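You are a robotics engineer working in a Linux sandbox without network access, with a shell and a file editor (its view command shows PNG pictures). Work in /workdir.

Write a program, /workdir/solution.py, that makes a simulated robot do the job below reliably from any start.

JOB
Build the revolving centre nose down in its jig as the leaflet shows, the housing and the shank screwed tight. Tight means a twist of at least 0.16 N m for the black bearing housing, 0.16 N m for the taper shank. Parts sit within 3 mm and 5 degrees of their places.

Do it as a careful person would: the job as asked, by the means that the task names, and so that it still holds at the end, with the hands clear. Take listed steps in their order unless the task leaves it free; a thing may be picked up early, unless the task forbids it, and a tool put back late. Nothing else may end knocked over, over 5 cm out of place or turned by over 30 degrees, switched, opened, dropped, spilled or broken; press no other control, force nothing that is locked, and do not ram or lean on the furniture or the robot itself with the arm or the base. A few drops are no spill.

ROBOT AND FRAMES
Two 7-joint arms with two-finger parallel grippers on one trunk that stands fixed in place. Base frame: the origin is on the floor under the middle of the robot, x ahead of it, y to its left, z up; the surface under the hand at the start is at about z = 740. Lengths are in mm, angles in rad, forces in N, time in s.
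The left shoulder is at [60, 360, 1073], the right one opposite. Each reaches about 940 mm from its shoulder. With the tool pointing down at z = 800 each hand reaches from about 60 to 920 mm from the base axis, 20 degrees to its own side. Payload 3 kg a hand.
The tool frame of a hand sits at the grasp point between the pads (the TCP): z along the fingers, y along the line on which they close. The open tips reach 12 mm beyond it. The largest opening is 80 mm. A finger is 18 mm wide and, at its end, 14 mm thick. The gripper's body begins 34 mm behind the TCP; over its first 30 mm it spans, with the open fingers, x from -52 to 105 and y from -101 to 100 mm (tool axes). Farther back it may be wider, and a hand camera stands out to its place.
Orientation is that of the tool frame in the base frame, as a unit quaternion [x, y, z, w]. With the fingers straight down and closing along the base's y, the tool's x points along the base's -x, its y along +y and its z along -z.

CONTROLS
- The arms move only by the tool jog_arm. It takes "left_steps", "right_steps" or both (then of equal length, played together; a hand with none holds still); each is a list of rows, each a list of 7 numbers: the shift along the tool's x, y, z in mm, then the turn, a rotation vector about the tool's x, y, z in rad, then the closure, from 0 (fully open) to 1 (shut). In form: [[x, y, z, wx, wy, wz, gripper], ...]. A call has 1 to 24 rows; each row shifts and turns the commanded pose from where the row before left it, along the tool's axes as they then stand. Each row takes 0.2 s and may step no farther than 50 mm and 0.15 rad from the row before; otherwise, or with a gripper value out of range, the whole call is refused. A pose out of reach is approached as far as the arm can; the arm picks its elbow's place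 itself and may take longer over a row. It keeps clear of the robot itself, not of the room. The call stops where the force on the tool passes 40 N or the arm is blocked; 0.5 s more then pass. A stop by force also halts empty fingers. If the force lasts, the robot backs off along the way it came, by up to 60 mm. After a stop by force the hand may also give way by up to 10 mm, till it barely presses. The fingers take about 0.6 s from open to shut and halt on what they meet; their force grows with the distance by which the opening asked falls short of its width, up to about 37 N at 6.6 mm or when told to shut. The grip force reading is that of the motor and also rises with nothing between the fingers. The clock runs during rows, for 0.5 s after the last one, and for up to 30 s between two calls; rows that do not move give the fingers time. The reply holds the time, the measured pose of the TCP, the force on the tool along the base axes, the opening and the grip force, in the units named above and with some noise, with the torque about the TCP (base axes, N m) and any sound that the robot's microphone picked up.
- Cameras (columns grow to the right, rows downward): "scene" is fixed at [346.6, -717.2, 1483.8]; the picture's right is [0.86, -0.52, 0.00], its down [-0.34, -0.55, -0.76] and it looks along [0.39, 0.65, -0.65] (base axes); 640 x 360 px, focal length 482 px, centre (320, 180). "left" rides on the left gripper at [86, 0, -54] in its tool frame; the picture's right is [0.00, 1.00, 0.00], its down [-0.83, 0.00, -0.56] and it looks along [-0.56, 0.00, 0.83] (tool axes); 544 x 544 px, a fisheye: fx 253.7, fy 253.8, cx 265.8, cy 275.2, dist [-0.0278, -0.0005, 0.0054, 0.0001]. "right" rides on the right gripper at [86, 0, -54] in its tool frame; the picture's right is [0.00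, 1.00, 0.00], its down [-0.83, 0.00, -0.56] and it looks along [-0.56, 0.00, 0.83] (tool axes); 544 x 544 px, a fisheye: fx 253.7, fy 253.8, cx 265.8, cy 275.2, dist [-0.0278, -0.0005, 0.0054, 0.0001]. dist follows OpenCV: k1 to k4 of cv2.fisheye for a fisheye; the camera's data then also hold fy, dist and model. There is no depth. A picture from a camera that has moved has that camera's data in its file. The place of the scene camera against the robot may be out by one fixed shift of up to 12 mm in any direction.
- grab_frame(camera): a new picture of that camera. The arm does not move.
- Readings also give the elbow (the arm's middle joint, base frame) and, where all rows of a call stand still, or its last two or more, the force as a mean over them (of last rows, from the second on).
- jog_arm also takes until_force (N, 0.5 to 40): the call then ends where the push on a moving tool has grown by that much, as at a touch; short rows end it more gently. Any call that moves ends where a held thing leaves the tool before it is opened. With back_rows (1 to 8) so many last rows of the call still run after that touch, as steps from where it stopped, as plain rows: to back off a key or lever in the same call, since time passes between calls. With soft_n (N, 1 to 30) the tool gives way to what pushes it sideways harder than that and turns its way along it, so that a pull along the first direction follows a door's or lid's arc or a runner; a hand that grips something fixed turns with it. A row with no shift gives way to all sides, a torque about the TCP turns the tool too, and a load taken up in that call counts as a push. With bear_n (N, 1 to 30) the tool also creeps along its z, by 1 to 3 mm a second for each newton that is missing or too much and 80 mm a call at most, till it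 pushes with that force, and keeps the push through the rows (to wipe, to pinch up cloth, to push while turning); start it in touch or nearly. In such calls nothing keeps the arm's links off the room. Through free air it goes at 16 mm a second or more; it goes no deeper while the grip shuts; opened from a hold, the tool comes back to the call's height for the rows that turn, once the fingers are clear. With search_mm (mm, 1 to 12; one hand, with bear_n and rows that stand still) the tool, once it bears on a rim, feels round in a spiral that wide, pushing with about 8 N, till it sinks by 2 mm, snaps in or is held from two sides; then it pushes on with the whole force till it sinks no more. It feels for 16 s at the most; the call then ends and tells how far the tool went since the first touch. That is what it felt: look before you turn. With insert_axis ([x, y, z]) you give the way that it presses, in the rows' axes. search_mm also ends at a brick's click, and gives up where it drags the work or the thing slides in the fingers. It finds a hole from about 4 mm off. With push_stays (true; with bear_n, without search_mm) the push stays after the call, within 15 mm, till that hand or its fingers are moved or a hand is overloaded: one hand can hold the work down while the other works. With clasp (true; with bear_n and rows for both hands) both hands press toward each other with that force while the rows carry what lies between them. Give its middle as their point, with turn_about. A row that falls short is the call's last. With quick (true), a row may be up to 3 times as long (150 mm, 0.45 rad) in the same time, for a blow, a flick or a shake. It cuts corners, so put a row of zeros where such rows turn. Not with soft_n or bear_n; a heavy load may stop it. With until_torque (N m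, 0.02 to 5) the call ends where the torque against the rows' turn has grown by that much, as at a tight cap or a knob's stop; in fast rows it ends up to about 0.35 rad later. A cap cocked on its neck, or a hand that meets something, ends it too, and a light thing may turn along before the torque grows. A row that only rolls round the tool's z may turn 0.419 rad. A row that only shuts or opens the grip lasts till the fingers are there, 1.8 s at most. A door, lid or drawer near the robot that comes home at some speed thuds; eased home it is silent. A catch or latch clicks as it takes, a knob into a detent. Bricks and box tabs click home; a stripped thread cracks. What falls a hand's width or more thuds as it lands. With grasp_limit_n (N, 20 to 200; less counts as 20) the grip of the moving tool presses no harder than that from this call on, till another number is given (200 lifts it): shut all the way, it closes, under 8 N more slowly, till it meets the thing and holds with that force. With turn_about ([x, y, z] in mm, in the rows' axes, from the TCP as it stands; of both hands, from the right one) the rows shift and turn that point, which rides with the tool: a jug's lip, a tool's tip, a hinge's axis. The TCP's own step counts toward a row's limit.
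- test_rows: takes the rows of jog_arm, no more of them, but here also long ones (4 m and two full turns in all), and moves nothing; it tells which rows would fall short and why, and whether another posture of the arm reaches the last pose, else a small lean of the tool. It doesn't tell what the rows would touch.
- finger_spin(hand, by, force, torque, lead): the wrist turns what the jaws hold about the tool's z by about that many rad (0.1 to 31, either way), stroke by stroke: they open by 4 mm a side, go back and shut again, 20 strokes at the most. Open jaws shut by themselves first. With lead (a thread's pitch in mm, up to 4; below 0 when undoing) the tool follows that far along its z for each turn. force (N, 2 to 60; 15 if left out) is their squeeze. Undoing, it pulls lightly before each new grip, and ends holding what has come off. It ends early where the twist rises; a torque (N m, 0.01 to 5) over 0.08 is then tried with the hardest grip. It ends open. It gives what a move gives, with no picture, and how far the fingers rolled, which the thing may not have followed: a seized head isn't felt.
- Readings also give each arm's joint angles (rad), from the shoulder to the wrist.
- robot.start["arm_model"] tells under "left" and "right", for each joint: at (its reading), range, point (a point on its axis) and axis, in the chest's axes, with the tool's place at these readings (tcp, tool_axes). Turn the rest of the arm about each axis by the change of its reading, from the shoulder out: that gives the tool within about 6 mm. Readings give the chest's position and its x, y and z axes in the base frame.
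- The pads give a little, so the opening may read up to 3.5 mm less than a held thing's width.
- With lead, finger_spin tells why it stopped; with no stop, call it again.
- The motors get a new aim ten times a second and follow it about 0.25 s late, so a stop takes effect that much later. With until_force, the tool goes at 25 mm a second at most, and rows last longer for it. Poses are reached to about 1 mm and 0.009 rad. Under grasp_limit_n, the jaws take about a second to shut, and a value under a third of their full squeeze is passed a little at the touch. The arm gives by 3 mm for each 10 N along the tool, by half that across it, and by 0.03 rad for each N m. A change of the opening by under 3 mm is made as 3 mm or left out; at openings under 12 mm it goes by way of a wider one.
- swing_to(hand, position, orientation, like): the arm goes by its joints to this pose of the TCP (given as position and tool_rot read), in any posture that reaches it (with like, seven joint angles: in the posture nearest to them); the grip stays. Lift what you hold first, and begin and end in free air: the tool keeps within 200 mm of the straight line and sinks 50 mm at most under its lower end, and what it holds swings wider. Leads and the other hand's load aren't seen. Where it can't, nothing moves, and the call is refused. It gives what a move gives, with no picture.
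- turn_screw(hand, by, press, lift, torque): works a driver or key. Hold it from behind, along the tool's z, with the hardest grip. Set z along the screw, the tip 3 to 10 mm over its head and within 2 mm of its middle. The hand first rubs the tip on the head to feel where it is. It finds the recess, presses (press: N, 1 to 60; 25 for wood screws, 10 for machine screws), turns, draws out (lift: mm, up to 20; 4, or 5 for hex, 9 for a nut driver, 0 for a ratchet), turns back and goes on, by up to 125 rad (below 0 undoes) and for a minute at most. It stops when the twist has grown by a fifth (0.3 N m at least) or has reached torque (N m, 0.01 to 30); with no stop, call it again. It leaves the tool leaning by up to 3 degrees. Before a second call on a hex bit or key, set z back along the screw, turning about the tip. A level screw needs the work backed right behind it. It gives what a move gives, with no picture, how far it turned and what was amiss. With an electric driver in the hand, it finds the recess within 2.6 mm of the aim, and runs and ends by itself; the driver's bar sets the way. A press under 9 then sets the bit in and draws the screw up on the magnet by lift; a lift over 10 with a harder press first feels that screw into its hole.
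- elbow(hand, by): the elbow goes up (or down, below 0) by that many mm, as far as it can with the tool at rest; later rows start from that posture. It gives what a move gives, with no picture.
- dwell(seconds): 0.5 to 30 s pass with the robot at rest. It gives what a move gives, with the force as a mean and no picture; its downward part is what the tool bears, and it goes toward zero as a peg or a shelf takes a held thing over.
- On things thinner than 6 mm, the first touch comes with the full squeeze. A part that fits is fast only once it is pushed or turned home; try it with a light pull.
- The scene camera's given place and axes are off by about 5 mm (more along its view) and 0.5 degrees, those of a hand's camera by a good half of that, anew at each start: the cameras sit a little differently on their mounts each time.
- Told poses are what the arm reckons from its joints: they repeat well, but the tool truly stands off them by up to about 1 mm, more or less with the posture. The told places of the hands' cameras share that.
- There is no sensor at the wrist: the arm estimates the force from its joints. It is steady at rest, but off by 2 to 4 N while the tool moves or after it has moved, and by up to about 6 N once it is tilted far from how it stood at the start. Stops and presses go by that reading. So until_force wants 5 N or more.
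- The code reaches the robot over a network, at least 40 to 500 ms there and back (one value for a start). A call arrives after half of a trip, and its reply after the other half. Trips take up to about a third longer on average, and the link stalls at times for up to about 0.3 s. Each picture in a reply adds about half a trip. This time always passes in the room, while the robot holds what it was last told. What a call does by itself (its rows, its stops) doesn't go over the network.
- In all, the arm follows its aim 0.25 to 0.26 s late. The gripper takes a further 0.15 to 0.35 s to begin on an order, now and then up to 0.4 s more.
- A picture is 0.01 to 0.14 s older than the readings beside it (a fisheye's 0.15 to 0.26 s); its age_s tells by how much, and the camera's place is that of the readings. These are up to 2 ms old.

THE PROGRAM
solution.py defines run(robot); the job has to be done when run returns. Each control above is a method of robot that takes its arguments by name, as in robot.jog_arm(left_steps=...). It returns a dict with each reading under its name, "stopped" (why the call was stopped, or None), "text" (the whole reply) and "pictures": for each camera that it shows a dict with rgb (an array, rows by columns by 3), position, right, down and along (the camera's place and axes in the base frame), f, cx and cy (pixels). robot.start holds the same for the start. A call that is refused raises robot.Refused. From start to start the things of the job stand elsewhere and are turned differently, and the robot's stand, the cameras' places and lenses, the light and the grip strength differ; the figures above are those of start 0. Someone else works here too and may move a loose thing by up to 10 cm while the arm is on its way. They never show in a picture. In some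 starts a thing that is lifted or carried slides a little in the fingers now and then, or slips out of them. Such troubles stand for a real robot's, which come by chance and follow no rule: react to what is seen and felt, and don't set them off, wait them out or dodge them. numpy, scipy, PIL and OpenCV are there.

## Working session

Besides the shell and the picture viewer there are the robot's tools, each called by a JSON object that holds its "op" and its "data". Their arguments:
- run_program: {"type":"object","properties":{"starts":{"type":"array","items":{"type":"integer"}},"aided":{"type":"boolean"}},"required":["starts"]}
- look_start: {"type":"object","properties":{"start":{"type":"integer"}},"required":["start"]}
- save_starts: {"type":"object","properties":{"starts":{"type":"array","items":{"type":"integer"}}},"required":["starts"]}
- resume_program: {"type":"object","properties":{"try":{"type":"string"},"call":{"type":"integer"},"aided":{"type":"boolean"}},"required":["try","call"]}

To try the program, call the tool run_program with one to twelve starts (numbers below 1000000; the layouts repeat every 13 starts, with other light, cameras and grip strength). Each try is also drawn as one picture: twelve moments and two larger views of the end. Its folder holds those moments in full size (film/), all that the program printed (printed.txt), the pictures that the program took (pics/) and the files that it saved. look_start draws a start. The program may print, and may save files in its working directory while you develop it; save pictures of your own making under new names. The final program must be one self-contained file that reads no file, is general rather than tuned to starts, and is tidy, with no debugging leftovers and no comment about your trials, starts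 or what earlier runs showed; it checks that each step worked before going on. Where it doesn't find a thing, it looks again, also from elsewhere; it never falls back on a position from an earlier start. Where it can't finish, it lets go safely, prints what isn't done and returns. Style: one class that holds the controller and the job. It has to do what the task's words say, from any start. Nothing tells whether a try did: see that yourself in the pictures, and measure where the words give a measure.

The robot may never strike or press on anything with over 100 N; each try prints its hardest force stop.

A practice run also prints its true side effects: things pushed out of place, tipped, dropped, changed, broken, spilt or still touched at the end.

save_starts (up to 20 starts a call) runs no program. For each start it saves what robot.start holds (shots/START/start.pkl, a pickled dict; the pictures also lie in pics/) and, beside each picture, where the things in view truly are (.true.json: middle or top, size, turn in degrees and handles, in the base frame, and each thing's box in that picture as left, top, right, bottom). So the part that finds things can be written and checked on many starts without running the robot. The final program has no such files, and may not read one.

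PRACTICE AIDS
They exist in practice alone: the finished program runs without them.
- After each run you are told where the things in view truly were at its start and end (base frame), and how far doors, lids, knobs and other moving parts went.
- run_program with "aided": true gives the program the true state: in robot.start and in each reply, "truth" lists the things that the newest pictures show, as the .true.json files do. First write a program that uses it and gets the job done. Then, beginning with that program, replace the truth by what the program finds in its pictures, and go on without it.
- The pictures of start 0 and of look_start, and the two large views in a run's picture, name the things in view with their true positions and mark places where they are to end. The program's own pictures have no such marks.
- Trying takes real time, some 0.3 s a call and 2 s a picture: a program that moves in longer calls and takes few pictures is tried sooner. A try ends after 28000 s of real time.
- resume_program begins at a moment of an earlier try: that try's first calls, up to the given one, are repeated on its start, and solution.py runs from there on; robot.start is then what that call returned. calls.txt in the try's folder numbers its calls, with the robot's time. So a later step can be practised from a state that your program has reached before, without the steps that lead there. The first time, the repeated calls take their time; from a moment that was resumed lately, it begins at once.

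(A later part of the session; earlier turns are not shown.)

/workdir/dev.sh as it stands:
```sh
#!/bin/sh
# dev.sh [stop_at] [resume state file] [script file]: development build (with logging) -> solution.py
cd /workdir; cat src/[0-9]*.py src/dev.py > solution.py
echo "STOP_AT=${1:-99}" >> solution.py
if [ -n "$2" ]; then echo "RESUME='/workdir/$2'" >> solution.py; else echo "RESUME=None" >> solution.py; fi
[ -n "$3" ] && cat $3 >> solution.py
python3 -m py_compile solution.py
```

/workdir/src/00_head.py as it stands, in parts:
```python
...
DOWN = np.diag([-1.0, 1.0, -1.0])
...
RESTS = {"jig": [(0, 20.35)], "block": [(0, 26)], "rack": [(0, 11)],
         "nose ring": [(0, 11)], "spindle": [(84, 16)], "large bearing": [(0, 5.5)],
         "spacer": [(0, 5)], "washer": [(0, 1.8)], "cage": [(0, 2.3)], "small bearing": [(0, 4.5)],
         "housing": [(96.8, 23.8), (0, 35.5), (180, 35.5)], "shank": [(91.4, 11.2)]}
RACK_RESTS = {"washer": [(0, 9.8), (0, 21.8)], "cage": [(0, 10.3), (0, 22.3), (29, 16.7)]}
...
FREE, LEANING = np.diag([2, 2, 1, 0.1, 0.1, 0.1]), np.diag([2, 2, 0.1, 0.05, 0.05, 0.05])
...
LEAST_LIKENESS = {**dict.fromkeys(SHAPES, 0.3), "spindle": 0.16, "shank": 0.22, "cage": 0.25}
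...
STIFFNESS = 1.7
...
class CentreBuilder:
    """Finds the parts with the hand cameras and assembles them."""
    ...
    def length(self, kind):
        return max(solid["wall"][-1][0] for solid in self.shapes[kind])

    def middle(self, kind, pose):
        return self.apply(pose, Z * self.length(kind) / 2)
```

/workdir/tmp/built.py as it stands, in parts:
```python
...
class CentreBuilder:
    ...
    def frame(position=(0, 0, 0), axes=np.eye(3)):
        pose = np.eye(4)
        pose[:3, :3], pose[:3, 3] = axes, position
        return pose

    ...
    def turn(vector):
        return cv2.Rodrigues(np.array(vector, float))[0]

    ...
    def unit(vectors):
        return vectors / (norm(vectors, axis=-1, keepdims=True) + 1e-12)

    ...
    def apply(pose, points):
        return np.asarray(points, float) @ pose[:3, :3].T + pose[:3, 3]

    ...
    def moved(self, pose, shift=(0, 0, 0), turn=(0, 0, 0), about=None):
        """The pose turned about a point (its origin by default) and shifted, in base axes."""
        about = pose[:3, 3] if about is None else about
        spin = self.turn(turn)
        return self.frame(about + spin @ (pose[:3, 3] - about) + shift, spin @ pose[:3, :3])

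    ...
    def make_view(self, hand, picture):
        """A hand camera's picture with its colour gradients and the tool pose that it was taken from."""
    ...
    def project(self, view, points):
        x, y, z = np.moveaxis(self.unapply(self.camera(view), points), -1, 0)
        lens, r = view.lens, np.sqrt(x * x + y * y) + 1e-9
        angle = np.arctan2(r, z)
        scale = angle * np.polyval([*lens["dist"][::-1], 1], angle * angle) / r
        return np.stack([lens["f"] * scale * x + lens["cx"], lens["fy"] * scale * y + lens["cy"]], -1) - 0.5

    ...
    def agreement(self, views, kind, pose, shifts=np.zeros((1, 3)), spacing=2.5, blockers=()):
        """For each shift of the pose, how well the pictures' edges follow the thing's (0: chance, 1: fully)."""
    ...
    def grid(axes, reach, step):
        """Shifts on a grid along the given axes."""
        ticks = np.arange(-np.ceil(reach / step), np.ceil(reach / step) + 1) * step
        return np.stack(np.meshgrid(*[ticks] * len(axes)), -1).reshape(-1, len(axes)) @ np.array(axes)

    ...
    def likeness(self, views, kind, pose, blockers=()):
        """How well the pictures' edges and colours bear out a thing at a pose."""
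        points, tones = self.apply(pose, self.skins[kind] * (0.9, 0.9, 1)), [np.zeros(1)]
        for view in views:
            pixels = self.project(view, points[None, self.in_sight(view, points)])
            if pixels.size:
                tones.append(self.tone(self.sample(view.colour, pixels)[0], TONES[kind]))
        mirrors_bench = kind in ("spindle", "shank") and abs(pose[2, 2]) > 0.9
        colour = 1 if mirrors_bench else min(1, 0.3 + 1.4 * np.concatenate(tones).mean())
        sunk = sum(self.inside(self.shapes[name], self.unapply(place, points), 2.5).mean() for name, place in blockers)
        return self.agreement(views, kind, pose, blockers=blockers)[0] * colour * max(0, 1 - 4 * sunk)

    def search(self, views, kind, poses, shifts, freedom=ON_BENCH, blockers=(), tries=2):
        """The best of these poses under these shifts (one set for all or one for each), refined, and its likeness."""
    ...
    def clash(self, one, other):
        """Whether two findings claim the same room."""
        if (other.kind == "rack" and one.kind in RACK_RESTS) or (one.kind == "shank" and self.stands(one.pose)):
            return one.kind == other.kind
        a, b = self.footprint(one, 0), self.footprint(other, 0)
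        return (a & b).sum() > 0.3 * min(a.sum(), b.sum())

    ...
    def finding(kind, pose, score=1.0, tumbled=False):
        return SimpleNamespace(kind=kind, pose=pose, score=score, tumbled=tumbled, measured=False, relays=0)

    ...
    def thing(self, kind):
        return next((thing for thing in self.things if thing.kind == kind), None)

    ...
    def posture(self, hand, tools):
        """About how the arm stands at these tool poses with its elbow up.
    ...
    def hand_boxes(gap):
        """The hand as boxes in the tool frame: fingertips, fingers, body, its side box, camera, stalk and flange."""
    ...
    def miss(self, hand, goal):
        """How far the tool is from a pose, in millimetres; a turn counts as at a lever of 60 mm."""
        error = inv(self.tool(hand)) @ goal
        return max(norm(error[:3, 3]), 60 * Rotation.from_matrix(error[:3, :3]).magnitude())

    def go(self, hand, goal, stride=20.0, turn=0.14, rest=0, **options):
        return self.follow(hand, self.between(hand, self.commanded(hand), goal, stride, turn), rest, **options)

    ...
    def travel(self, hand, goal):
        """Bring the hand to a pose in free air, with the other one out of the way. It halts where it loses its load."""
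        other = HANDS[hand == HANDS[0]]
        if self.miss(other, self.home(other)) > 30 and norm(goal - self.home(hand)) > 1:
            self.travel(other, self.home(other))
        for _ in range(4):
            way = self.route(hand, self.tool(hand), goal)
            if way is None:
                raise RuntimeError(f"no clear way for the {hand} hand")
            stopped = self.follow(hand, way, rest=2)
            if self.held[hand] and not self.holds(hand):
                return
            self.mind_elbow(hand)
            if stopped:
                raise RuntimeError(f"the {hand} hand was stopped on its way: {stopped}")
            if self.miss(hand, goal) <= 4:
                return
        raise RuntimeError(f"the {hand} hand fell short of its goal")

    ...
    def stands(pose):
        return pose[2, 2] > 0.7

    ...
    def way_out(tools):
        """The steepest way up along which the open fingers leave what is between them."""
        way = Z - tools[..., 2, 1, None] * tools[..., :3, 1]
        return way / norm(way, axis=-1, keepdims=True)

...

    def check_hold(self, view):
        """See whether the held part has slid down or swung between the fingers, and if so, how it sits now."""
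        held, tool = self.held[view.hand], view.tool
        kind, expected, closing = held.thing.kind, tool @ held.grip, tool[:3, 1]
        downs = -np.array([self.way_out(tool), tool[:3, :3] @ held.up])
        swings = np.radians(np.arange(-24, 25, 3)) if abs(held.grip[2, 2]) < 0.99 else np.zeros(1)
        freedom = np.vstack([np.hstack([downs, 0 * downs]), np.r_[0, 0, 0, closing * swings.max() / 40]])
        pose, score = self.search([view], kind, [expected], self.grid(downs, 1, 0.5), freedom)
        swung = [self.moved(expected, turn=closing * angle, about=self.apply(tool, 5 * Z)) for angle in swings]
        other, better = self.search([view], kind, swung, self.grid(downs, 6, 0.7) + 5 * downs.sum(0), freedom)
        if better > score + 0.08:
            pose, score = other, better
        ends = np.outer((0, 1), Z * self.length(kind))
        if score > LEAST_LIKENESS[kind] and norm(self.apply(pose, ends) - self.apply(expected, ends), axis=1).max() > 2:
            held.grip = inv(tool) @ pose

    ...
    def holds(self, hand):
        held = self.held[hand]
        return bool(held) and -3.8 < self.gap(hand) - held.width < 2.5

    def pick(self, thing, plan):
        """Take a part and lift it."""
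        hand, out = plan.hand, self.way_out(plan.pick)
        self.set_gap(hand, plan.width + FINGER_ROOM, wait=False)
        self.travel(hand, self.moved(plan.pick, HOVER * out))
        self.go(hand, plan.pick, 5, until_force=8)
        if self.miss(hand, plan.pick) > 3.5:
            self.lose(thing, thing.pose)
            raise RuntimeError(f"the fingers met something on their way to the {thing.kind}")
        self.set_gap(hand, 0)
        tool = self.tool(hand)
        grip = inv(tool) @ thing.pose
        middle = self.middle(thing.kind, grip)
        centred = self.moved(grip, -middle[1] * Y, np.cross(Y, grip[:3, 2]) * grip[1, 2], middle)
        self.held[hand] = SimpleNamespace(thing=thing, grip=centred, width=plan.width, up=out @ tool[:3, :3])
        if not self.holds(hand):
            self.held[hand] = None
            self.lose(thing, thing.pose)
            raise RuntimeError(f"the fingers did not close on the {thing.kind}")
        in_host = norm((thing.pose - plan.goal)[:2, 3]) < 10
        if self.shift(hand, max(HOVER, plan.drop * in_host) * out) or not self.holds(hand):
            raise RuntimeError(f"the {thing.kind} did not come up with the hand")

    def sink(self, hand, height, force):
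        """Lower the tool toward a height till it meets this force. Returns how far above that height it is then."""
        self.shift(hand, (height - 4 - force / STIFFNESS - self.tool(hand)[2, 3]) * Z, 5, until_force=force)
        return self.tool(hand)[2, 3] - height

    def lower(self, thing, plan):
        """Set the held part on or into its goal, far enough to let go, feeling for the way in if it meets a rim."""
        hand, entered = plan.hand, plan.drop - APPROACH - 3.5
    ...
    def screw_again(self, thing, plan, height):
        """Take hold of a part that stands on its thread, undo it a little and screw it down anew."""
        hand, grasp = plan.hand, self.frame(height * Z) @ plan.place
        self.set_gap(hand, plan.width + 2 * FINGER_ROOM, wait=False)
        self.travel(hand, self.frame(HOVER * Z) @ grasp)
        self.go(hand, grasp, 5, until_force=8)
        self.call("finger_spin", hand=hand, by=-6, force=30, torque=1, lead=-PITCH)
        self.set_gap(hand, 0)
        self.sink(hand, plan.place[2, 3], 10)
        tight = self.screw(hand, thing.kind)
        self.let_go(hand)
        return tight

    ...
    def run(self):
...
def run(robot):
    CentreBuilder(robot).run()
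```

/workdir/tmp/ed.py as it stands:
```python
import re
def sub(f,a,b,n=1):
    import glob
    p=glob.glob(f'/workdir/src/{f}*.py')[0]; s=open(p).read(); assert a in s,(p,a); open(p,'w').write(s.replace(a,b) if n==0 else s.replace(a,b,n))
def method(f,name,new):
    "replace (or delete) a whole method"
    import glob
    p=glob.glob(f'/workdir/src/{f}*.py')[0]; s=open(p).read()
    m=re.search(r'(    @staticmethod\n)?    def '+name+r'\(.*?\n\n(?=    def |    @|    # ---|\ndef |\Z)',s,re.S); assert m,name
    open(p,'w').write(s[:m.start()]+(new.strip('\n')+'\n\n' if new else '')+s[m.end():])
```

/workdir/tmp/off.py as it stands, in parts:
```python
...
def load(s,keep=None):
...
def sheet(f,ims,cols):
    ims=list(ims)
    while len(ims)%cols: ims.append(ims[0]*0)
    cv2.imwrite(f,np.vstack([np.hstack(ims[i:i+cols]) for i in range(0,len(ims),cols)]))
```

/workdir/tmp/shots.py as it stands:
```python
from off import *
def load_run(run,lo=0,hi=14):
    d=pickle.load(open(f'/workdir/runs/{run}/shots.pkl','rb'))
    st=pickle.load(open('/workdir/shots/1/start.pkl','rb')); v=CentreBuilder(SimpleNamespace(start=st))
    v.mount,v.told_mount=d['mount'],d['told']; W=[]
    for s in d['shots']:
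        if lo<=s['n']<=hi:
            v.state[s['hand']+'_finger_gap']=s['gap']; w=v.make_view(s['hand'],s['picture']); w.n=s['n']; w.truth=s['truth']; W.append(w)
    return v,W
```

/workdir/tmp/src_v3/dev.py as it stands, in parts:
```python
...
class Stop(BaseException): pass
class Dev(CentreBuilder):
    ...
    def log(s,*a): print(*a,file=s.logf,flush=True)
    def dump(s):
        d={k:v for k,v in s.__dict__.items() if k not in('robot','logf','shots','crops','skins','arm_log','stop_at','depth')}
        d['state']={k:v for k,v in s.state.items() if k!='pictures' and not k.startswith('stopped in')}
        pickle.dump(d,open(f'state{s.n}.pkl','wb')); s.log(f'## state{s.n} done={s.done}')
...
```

View /workdir/tmp/a.png

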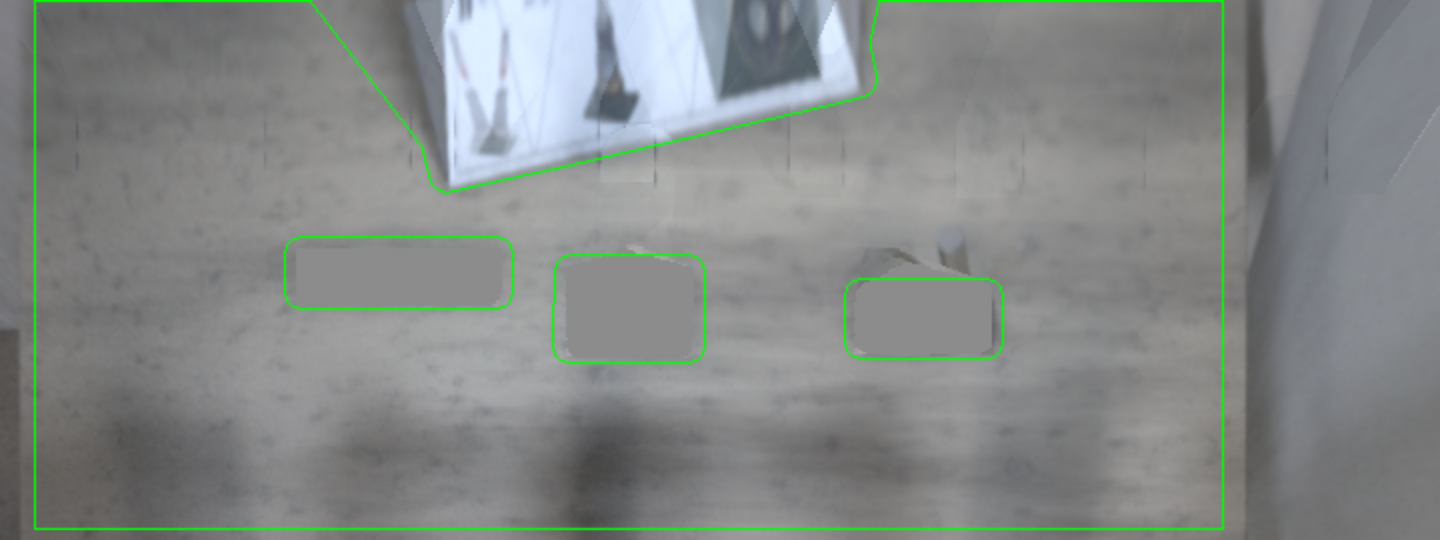

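```bash
cd /workdir/tmp && cat > e2.py <<'E'
from ed import *
sub('30','mirrors_bench = kind in ("spindle", "shank") and abs(pose[2, 2]) > 0.9','mirrors_bench = kind == "shank" and abs(pose[2, 2]) > 0.9')
sub('30','''        if (other.kind == "rack" and one.kind in RACK_RESTS) or (one.kind == "shank" and self.stands(one.pose)):
            return one.kind == other.kind
''','''        kinds = {one.kind, other.kind}
        if ("rack" in kinds and kinds & set(RACK_RESTS)) or (kinds == {"block", "shank"} and self.stands(one.pose)):
            return False
''')
method('60','check_hold','''
    def check_hold(self, view):
        """See whether the held part has plainly slid or swung between the fingers, and if so, how it sits now."""
        held, tool = self.held[view.hand], view.tool
        kind, expected, closing = held.thing.kind, tool @ held.grip, tool[:3, 1]
        pose, score = self.search([view], kind, [expected], self.grid([X, Y, Z], 1, 0.5), FREE / 100)
        aside = closing * (closing @ (pose - expected)[:3, 3])
        downs = -np.array([self.way_out(tool), tool[:3, :3] @ held.up])
        swings = np.radians(np.arange(-24, 25, 3)) if abs(held.grip[2, 2]) < 0.99 else np.zeros(1)
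        freedom = np.vstack([np.hstack([downs, 0 * downs]), np.r_[0, 0, 0, closing * swings.max() / 40]])
        swung = [self.moved(expected, aside, closing * angle, self.apply(tool, 5 * Z)) for angle in swings]
        pose, better = self.search([view], kind, swung, self.grid(downs, 6, 0.7) + 5 * downs.sum(0), freedom)
        if better > max(score + 0.08, LEAST_LIKENESS[kind]):
            held.grip = inv(tool) @ self.moved(pose, -aside)
''')
E
python3 e2.py; cat > holdcases.py <<'E'
from shots import *
import re,glob,os
num=lambda s:np.array([float(x) for x in re.findall(r'-?\d+\.?\d*',s)])
R=sorted(sum((glob.glob(f'/workdir/runs/{p}_*') for p in ('016','017','018','019','020')),[]))
for r in R[int(sys.argv[1])::2]:
    L=open(f'{r}/log.txt').read().splitlines()
    d=pickle.load(open(f'{r}/shots.pkl','rb')); S={s['n']:s for s in d['shots']}
    st=pickle.load(open('/workdir/shots/1/start.pkl','rb')); v=CentreBuilder(SimpleNamespace(start=st)); v.mount,v.told_mount=d['mount'],d['told']
    def view(n):
        s=S[n]; v.state[s['hand']+'_finger_gap']=s['gap']; return v.make_view(s['hand'],s['picture'])
    last=None
    for i,l in enumerate(L):
        if re.match(r'\s+\d+ look',l): n=int(l.split()[0])
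        if l.startswith(' > pick'): last=n
        if '<expect' in l and 'true' in L[i+1]:
            e=num(l)[:3]; m=re.match(r'\s*fit#\d+ (.*?) \[(.*?)\] d .*? tilt (\S+) score (\S+) true \[(.*?)\] tilt (\d+)',L[i+1]); kind=m[1]
            w=view(n); p=view(last); up=v.way_out(p.tool)@p.tool[:3,:3]; y=w.tool[:3,1]
            if float(m[3])<20: ax=[Z]
            elif kind=='nose ring': continue
            else:
                t=np.radians(RESTS[kind][0][0]); ax=[Z*np.cos(t)+s*np.sin(t)*v.unit(np.cross(y,Z)) for s in (1,-1)]
            P=[]
            for a in ax:
                x=v.unit(y-a*(a@y)); P.append(v.frame(e-a*v.length(kind)/2,np.array([x,np.cross(a,x),a]).T))
            P=max(P,key=lambda T:v.agreement([w],kind,T,v.grid([X,Y,Z],2,1)).max())
            g=inv(w.tool)@P; v.held[w.hand]=h=SimpleNamespace(thing=v.finding(kind,P),grip=g,up=up)
            sc=[]; v.search=lambda *a,**k:(lambda r:(sc.append(r),r)[1])(CentreBuilder.search(v,*a,**k))
            v.check_hold(w); err=num(m[5])-e; Q=sc[1][0]
            real=np.linalg.norm(err)>2.5 or min(abs(int(m[6])-t) for t in (0,84,91,97))>2
            if sc[1][1]-sc[0][1]>0.05 or real:
                print(r[14:],n,kind,'true',err.round(1),m[6],'| fit',(v.middle(kind,Q)-e).round(1),round(np.degrees(np.arccos(min(1,Q[2,2])))),f'{sc[0][1]:.2f} {sc[1][1]-sc[0][1]:+.2f}','CH'*(h.grip is not g),'REAL'*bool(real),flush=True)
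E
export OMP_NUM_THREADS=1; (python3 holdcases.py 0 > h0.txt 2>&1 & python3 holdcases.py 1 > h1.txt 2>&1; wait); sort h0.txt h1.txt
```

```text
016_start12 182 housing true [ 1.  -1.4  1.6] 97 | fit [  3.   -1.4 -17.2] 94 -0.07 +0.06  
016_start2 31 nose ring true [-0.8 -0.3 -2. ] 4 | fit [-0.  -0.2 -1.4] 3 0.57 +0.12 CH REAL
016_start2 53 spindle true [-1.4 -0.6 -2.3] 89 | fit [-0.  -0.3 -1.9] 89 0.50 +0.08 CH REAL
016_start2 69 spindle true [-1.4 -0.2  1.8] 0 | fit [-0.  -0.2  1.4] 1 0.43 +0.06  
016_start3 191 housing true [ 2.   0.2 -5. ] 109 | fit [ 0.5  0.  -4.7] 107 0.48 +0.13 CH REAL
016_start5 209 housing true [ 2.7 -0.2 -0.5] 101 | fit [ 0.2  0.3 -2.3] 103 0.49 +0.08  REAL
016_start5 291 shank true [-0.6 -0.8  2. ] 0 | fit [1.7 0.1 1.5] 0 0.62 +0.12 CH 
017_start1 196 housing true [0.7 0.3 0. ] 100 | fit [-0.1  1.2 -0. ] 100 0.47 +0.04  REAL
017_start12 185 housing true [-0.2 -0.4  1.4] 98 | fit [-10.7  -3.8 -18.9] 118 -0.08 +0.07  
017_start3 350 housing true [-0.  -2.6 -3.5] 106 | fit [ 0.  -0.3 -3.5] 105 0.43 +0.12 CH REAL
017_start4 30 nose ring true [-0.5 -1.2 -3.4] 1 | fit [-0.2  0.1 -4.2] 0 0.28 +0.29 CH REAL
017_start7 48 spindle true [ 1.7 -0.5  0.1] 1 | fit [-0.3  0.   1. ] 1 0.72 +0.09 CH 
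018_start10 454 shank true [1.1 5.1 0.9] 1 | fit [0.4 2.9 0.9] 1 0.60 +0.04  REAL
018_start13 541 shank true [-1.6 -1.8  1.4] 0 | fit [-0.   0.  -1.2] 0 0.61 -0.01  REAL
018_start19 30 nose ring true [ 0.7 -2.8  0.5] 0 | fit [-0.5  0.  -1.4] 0 0.72 -0.03  REAL
018_start9 169 spindle true [  0.8   2.7 -15.4] 67 | fit [  0.4   2.9 -16.5] 69 0.09 +0.38 CH REAL
019_start11 89 spindle true [-0.8  3.7 -1.1] 3 | fit [ 0.   2.9 -1. ] 4 0.36 +0.14 CH REAL
019_start18 495 housing true [-1.6  0.4 -3.7] 108 | fit [-1.1  0.7 -6.1] 111 0.55 +0.10 CH REAL
019_start19 425 housing true [ 2.2 -0.8 -1.1] 1 | fit [ 0.1 -0.1 -0.5] 1 0.56 +0.00  REAL
019_start19 518 shank true [ 1.  -2.4 -0.4] 92 | fit [ 0.1 -0.  -1.4] 91 0.67 +0.01  REAL
019_start19 62 nose ring true [1.5 0.6 2. ] 0 | fit [-0.  -0.   1.9] 0 0.66 -0.07  REAL
020_start22 240 housing true [-0.9 -2.   1.5] 0 | fit [ 0.  -0.   0.3] 0 0.71 -0.02  REAL
020_start22 293 shank true [-0.7 -2.2  1.1] 1 | fit [ 0.2 -0.1 -1.1] 0 0.73 +0.00  REAL
020_start28 290 shank true [-0.9  4.9  2.9] 1 | fit [0.3 7.9 2.4] 2 0.32 +0.10 CH REAL
020_start28 296 shank true [-0.2  7.5  3.4] 3 | fit [0.2 7.9 3. ] 8 0.32 +0.22 CH REAL
```

```bash
cd /workdir/tmp && cat > e3.py <<'E'
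from ed import *
sub('60','''        self.go(hand, plan.pick, 5, until_force=8)
''','''        self.feel(hand, plan.pick, 8, 3.5)
''')
sub('60','''        self.go(hand, grasp, 5, until_force=8)
''','''        self.feel(hand, grasp, 8, 3.5)
''')
method('60','sink','''
    def sink(self, hand, height, force):
        """Lower the tool toward a height till it meets this force. Returns how far above that height it is then."""
        tool, beyond = self.tool(hand), 4 + force / STIFFNESS
        self.feel(hand, self.moved(tool, (height - beyond - tool[2, 3]) * Z), force, beyond + 5)
        return self.tool(hand)[2, 3] - height
''')
sub('60','''    def pick(self, thing, plan):''','''    def feel(self, hand, goal, force, near):
        """Go slowly toward a pose till the tool meets this force.

        The joints' friction can feel like a touch, so a stop counts only if it is near the goal or comes twice.
        """
        for _ in range(4):
            before = self.tool(hand)
            self.go(hand, goal, 5, until_force=force)
            if self.miss(hand, goal) < near or self.miss(hand, before) < 2 or self.has_lost_load(hand):
                return

    def pick(self, thing, plan):''')
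sub('60','''    def feel(self''','''    def has_lost_load(self, hand):
        return bool(self.held[hand]) and not self.holds(hand)

    def feel(self''')
sub('40','if self.held[hand] and not self.holds(hand):','if self.has_lost_load(hand):')
E
python3 e3.py; cd ..; ls runs/020_start26/state2* runs/020_start28/state2*; ./dev.sh 9 runs/020_start26/state243.pkl
```

```text
runs/020_start26/state206.pkl
runs/020_start26/state228.pkl
runs/020_start26/state243.pkl
runs/020_start26/state253.pkl
runs/020_start26/state278.pkl
runs/020_start28/state204.pkl
runs/020_start28/state220.pkl
runs/020_start28/state252.pkl
runs/020_start28/state271.pkl
```

{"op": "resume_program", "data": {"try": "020_start26", "call": 243, "aided": true}}

```text
start 26: the program ran to its end; ended at 801 s after 78 calls; force stops 0; side effects: none; picture: runs/021_start26/film.png
truly, at the start (base frame, mm): bronze nose ring middle [605.0, 270.0, 751.0], turned -101.0 degrees; pointed spindle middle [860.0, -156.0, 756.0], turned -170.0 degrees; large ball bearing middle [852.0, -56.0, 745.0], turned 168.0 degrees; bronze spacer middle [738.0, 92.0, 745.0], turned 121.0 degrees; black thrust washer middle [805.0, 190.0, 762.0], turned -90.0 degrees; ball cage middle [811.0, 94.0, 750.0], turned -86.0 degrees; black thrust washer middle [805.0, 50.0, 762.0], turned -90.0 degrees; small ball bearing middle [840.0, 291.0, 744.0], turned -153.0 degrees; black bearing housing middle [778.0, -275.0, 764.0], turned -147.0 degrees; taper shank middle [840.0, -412.0, 751.0], turned 62.0 degrees
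truly, at the end (base frame, mm): bronze nose ring middle [770.0, -111.0, 787.0], turned -91.0 degrees; pointed spindle middle [770.0, -111.0, 799.0], turned -3.0 degrees; large ball bearing middle [770.0, -111.0, 807.0], turned 112.0 degrees; bronze spacer middle [770.0, -111.0, 818.0], turned 69.0 degrees; black thrust washer middle [770.0, -111.0, 825.0], turned -153.0 degrees; ball cage middle [770.0, -111.0, 829.0], turned -68.0 degrees; black thrust washer middle [770.0, -111.0, 834.0], turned -122.0 degrees; small ball bearing middle [770.0, -111.0, 840.0], turned 145.0 degrees; black bearing housing middle [770.0, -111.0, 826.0], turned -79.0 degrees; taper shank middle [840.0, -412.0, 751.0], turned 62.0 degrees; leaflet middle [1046.0, -234.0, 873.0], turned -72.0 degrees
[252 d8] the fingers met something on their way to the housing
done 9 calls 321 real 510s
```

```bash
cd /workdir; grep -E -A6 "^ > pick" runs/021_start26/log.txt | cut -c1-200; grep -E "fit#" runs/021_start26/log.txt | head -4 | cut -c1-200; python3 - <<'E'
import pickle,numpy as np
np.set_printoptions(precision=3,suppress=True)
for a in pickle.load(open('/workdir/runs/021_start26/arm.pkl','rb')):
    if 249<a[0]<254 or 274<a[0]<281: print(a[0],a[2],a[3],np.round(a[5:],2))
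E
```

```text
 > pick
    250 R 4  t549 [683.1, -240.6, 809.0] 51d F [-0.9, -0.5, -1.9] gap 49.4 0.2   
    251 R 10 {'until_force': 8} t551 [682.9, -239.7, 791.0] 52d F [-0.8, -0.6, -1.0] gap 49.4 0.1 STOP row 6: TOUCH  
    252 R 6 {'until_force': 8} t552 [683.1, -240.3, 789.6] 52d F [-1.2, -1.7, -0.5] gap 49.4 0.0 STOP row 3: TOUCH  
  !! trouble the fingers met something on their way to the housing
 > recover
 > let_go
--
 > pick
    276 R 4  t604 [682.3, -240.4, 809.3] 52d F [0.4, -1.1, -1.8] gap 48.9 0.1   
    277 R 10 {'until_force': 8} t606 [683.2, -240.7, 789.1] 51d F [-2.3, -0.1, -0.4] gap 48.9 0.1 STOP row 6: TOUCH  
    278 R 6 {'until_force': 8} t607 [683.4, -239.3, 786.3] 50d F [-1.2, -1.2, -1.7] gap 48.9 0.0 STOP row 3: TOUCH  
    279 R 5 {'until_force': 8} t609 [684.1, -240.0, 783.2] 50d F [-1.3, 0.6, -2.7] gap 48.9 0.1 STOP row 3: TOUCH  
    280 R 4 {'until_force': 8} t610 [682.2, -240.5, 763.3] 52d F [-1.9, -1.9, -2.2] gap 48.9 0.0   
    281 R 2  t613 [682.2, -240.3, 763.4] 52d F [-1.5, -1.6, -2.0] gap 39.7 37.9   
--
 > pick
    294 R 4  t635 [682.8, -266.5, 835.9] 0d F [-1.0, 1.2, -0.2] gap 49.7 0.0   
    295 R 10 {'until_force': 8} t638 [683.9, -267.9, 790.9] 0d F [-0.4, 0.2, -0.4] gap 49.7 0.1   
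    296 R 2  t639 [683.9, -267.5, 790.4] 0d F [-0.2, 0.1, -0.8] gap 40.0 37.9   
    297 R 4  t641 [683.6, -268.1, 834.7] 0d F [-0.5, 1.8, -4.9] gap 40.0 38.1   
 > put
    298 R 12  t644 [770.1, -110.0, 914.9] 0d F [0.6, 0.1, -4.5] gap 40.0 38.2   
  fit#0 housing [ 682.15 -254.89  763.8 ] d [-1.85  1.11  0.  ] tilt 83.2 score 0.74 true [681.0, -255.0, 764.0] tilt 97 yaw 133.0
  fit#1 housing [ 682.27 -254.97  763.45] d [ 0.12 -0.09 -0.35] tilt 83.2 score 0.74 true [681.0, -255.0, 764.0] tilt 97 yaw 133.0
  fit#2 housing [ 682.03 -255.15  763.8 ] d [-0.23 -0.43  0.  ] tilt 83.2 score 0.73 true [681.0, -255.0, 764.0] tilt 97 yaw 133.0
  fit#3 housing [ 682.09 -255.23  763.42] d [ 0.06 -0.08 -0.38] tilt 83.2 score 0.73 true [681.0, -255.0, 764.0] tilt 97 yaw 133.0
250 [0.513, 0.871, -0.145, 1.532, -0.73, 1.276, -0.738] [321.9, -226.1, 1214.0] [100.32   0.83   1.82  -0.78]
251 [0.513, 0.911, -0.143, 1.51, -0.73, 1.267, -0.728] [326.9, -223.0, 1202.1] [96.21  0.83  1.83 -0.77]
252 [0.513, 0.911, -0.145, 1.515, -0.733, 1.257, -0.719] [326.9, -223.0, 1202.1] [97.18  0.84  1.84 -0.76]
253 [0.51, 0.913, -0.141, 1.51, -0.724, 1.265, -0.726] [327.2, -224.0, 1201.9] [96.25  0.83  1.83 -0.77]
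276 [0.466, 0.869, -0.082, 1.525, -0.773, 1.307, -0.717] [326.0, -233.9, 1214.0] [99.56  0.83  1.81 -0.78]
277 [0.459, 0.906, -0.08, 1.511, -0.775, 1.278, -0.705] [331.0, -232.9, 1203.0] [97.32  0.83  1.84 -0.77]
278 [0.456, 0.904, -0.079, 1.52, -0.773, 1.255, -0.686] [331.1, -234.2, 1204.0] [98.59  0.83  1.86 -0.75]
279 [0.454, 0.902, -0.079, 1.529, -0.777, 1.234, -0.675] [331.9, -235.3, 1203.9] [100.64   0.84   1.88  -0.74]
280 [0.461, 0.97, -0.082, 1.471, -0.771, 1.272, -0.688] [338.0, -228.9, 1184.0] [89.78  0.83  1.84 -0.75]
```

```bash
cd /workdir && cat > tmp/s1.py <<'E'

def script(v):
    def feel(s,hand,goal,force,near):
        s.go(hand,goal,5,until_force=force); s.go(hand,goal,5,until_force=force)
        print(s.tool(hand).round(2), s.posture(hand,s.tool(hand)).wrist, s.state['right_ft_torque'])
        p=s.robot.grab_frame(camera='scene')['pictures']['scene']; cv2.imwrite('x_scene.png',np.asarray(p['rgb'])[...,::-1])
        s.go('left',s.frame((700,190,880),s.turn(X*-0.75)@s.turn(Z*np.pi/2*-1)@DOWN),30,rest=2)
        p=s.robot.grab_frame(camera='left')['pictures']['left']; cv2.imwrite('x_left.png',np.asarray(p['rgb'])[...,::-1]); print(p['position'],p['along'])
        raise Stop()
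    Dev.feel=feel
    Dev.run(v)
E
./dev.sh 9 runs/020_start26/state243.pkl tmp/s1.py
```

```text
(no output)
```

{"op": "resume_program", "data": {"try": "020_start26", "call": 243, "aided": true}}

```text
start 26: the program ran to its end; ended at 557 s after 12 calls; force stops 0; side effects: centre rear is still touched; picture: runs/022_start26/film.png
truly, at the start (base frame, mm): bronze nose ring middle [605.0, 270.0, 751.0], turned -101.0 degrees; pointed spindle middle [860.0, -156.0, 756.0], turned -170.0 degrees; large ball bearing middle [852.0, -56.0, 745.0], turned 168.0 degrees; bronze spacer middle [738.0, 92.0, 745.0], turned 121.0 degrees; black thrust washer middle [805.0, 190.0, 762.0], turned -90.0 degrees; ball cage middle [811.0, 94.0, 750.0], turned -86.0 degrees; black thrust washer middle [805.0, 50.0, 762.0], turned -90.0 degrees; small ball bearing middle [840.0, 291.0, 744.0], turned -153.0 degrees; black bearing housing middle [778.0, -275.0, 764.0], turned -147.0 degrees; taper shank middle [840.0, -412.0, 751.0], turned 62.0 degrees
truly, at the end (base frame, mm): bronze nose ring middle [770.0, -110.0, 787.0], turned -90.0 degrees; pointed spindle middle [770.0, -110.0, 799.0], turned 0.0 degrees; large ball bearing middle [771.0, -110.0, 808.0], turned 114.0 degrees; bronze spacer middle [770.0, -110.0, 818.0], turned 71.0 degrees; black thrust washer middle [770.0, -110.0, 825.0], turned -151.0 degrees; ball cage middle [770.0, -110.0, 829.0], turned -66.0 degrees; small ball bearing middle [771.0, -110.0, 840.0], turned 147.0 degrees; black bearing housing middle [681.0, -255.0, 764.0], turned 133.0 degrees; taper shank middle [840.0, -412.0, 751.0], turned 62.0 degrees; leaflet middle [1046.0, -234.0, 873.0],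 turned -72.0 degrees
[[  -0.02   -1.     -0.01  683.  ]
 [  -0.63    0.02   -0.78 -240.4 ]
 [   0.78   -0.01   -0.63  787.5 ]
 [   0.      0.      0.      1.  ]] [ 622.68 -118.26  966.55] [-0.17, -0.11, 0.24]
[699.5 289.9 861. ] [ 0.   -0.97 -0.22]
done 8 calls 253 real 38s
```

```bash
cd /workdir && python3 - <<'E'
import cv2,numpy as np
a=cv2.imread('runs/022_start26/x_scene.png')[60:300,200:440]; b=cv2.imread('runs/022_start26/x_left.png')[130:350,160:380]
cv2.imwrite('tmp/a.png',np.hstack([cv2.resize(x,(760,760),interpolation=cv2.INTER_CUBIC) for x in (a,b)]))
E
```

```text
(no output)
```

View /workdir/tmp/a.png

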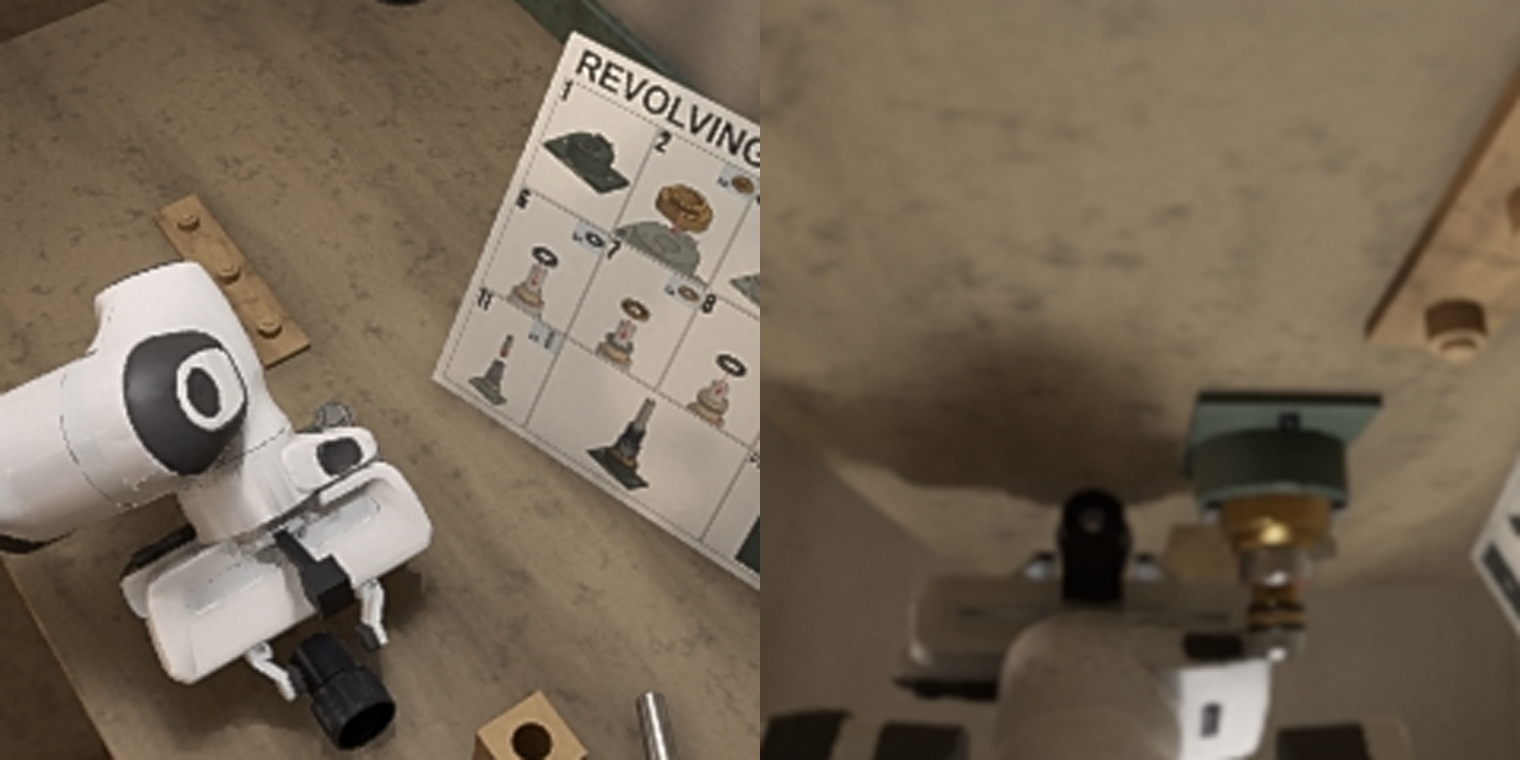

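```bash
cd /workdir && cat > tmp/s1.py <<'E'

def script(v):
    v.go('right',v.frame((620,-130,960),DOWN),30)
    v.go('left',v.frame((620,170,1100),v.turn(X*-0.95)@v.turn(Z*np.pi/2*-1)@DOWN),30,rest=2)
    out=[]
    for a in (0,90,-90,-45,45,-150):
        v.go('right',v.frame((620,-130,960),v.turn(Z*np.radians(a))@DOWN),30,rest=3)
        out.append((v.robot.grab_frame(camera='left')['pictures']['left'],v.tool('right'),v.tool('left'),v.state['right_elbow'],v.posture('right',v.tool('right')).wrist))
    pickle.dump(out,open('hand.pkl','wb'))
E
./dev.sh 9 "" tmp/s1.py
```

```text
(no output)
```

{"op": "run_program", "data": {"starts": [0], "aided": true}}

```text
start 0: the program ran to its end; ended at 29 s after 15 calls; force stops 0; side effects: none; picture: runs/023_start0/film.png
truly, at the start (base frame, mm): bronze nose ring middle [605.0, 271.0, 751.0], turned -101.0 degrees; pointed spindle middle [860.0, -155.0, 756.0], turned -170.0 degrees; large ball bearing middle [852.0, -56.0, 745.0], turned 168.0 degrees; bronze spacer middle [737.0, 92.0, 745.0], turned 121.0 degrees; black thrust washer middle [805.0, 190.0, 762.0], turned -90.0 degrees; ball cage middle [811.0, 95.0, 750.0], turned -86.0 degrees; black thrust washer middle [805.0, 50.0, 762.0], turned -90.0 degrees; small ball bearing middle [840.0, 292.0, 744.0], turned -153.0 degrees; black bearing housing middle [778.0, -274.0, 764.0], turned -147.0 degrees; taper shank middle [841.0, -411.0, 751.0], turned 62.0 degrees
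truly, at the end (base frame, mm): bronze nose ring middle [605.0, 271.0, 751.0], turned -101.0 degrees; pointed spindle middle [860.0, -155.0, 756.0], turned -170.0 degrees; large ball bearing middle [852.0, -56.0, 745.0], turned 168.0 degrees; bronze spacer middle [737.0, 92.0, 745.0], turned 121.0 degrees; ball cage middle [811.0, 95.0, 750.0], turned -86.0 degrees; black thrust washer middle [805.0, 50.0, 762.0], turned -90.0 degrees; black bearing housing middle [778.0, -274.0, 764.0], turned -147.0 degrees; taper shank middle [841.0, -411.0, 751.0], turned 62.0 degrees
done 0 calls 9 real 21s
```

```bash
cd /workdir/tmp && cat > hand.py <<'E'
from off import *
st=pickle.load(open('/workdir/shots/1/start.pkl','rb')); v=CentreBuilder(SimpleNamespace(start=st))
ims=[]
for p,T,TL,el,wr in pickle.load(open('/workdir/runs/023_start0/hand.pkl','rb')):
    w=v.make_view('left',p); c=v.project(w,v.apply(T,(0,0,-125))); s=2.0; S=540
    A=np.array([[-s,0,S/2+s*c[0]],[0,-s,S/2+s*c[1]]]); im=cv2.warpAffine(np.ascontiguousarray(p['rgb'][...,::-1]),A,(S,S),flags=cv2.INTER_CUBIC)
    for lo,hi in v.hand_boxes(80):
        for k in range(3):
            for m in product((0,1),repeat=3):
                if m[k]: continue
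                a=np.where(m,hi,lo).astype(float); b=a.copy(); b[k]=hi[k]
                uv=v.project(w,v.apply(T,np.linspace(a,b,8)))@A[:,:2].T+A[:,2]; cv2.polylines(im,[uv.round().astype(np.int32)],False,(255,255,0),1)
    for d,n in ((X,'+x'),(Y,'+y')): cv2.putText(im,n,tuple((v.project(w,v.apply(T,110*d-10*Z))@A[:,:2].T+A[:,2]).astype(int).tolist()),0,.6,(0,0,255),2)
    cv2.circle(im,tuple((v.project(w,wr)@A[:,:2].T+A[:,2]).astype(int).tolist()),int(s*70*254/norm(wr-p['position'])),(0,255,0),1)
    ims.append(im)
sheet('a.png',ims,3)
E
python3 hand.py
```

```text
(no output)
```

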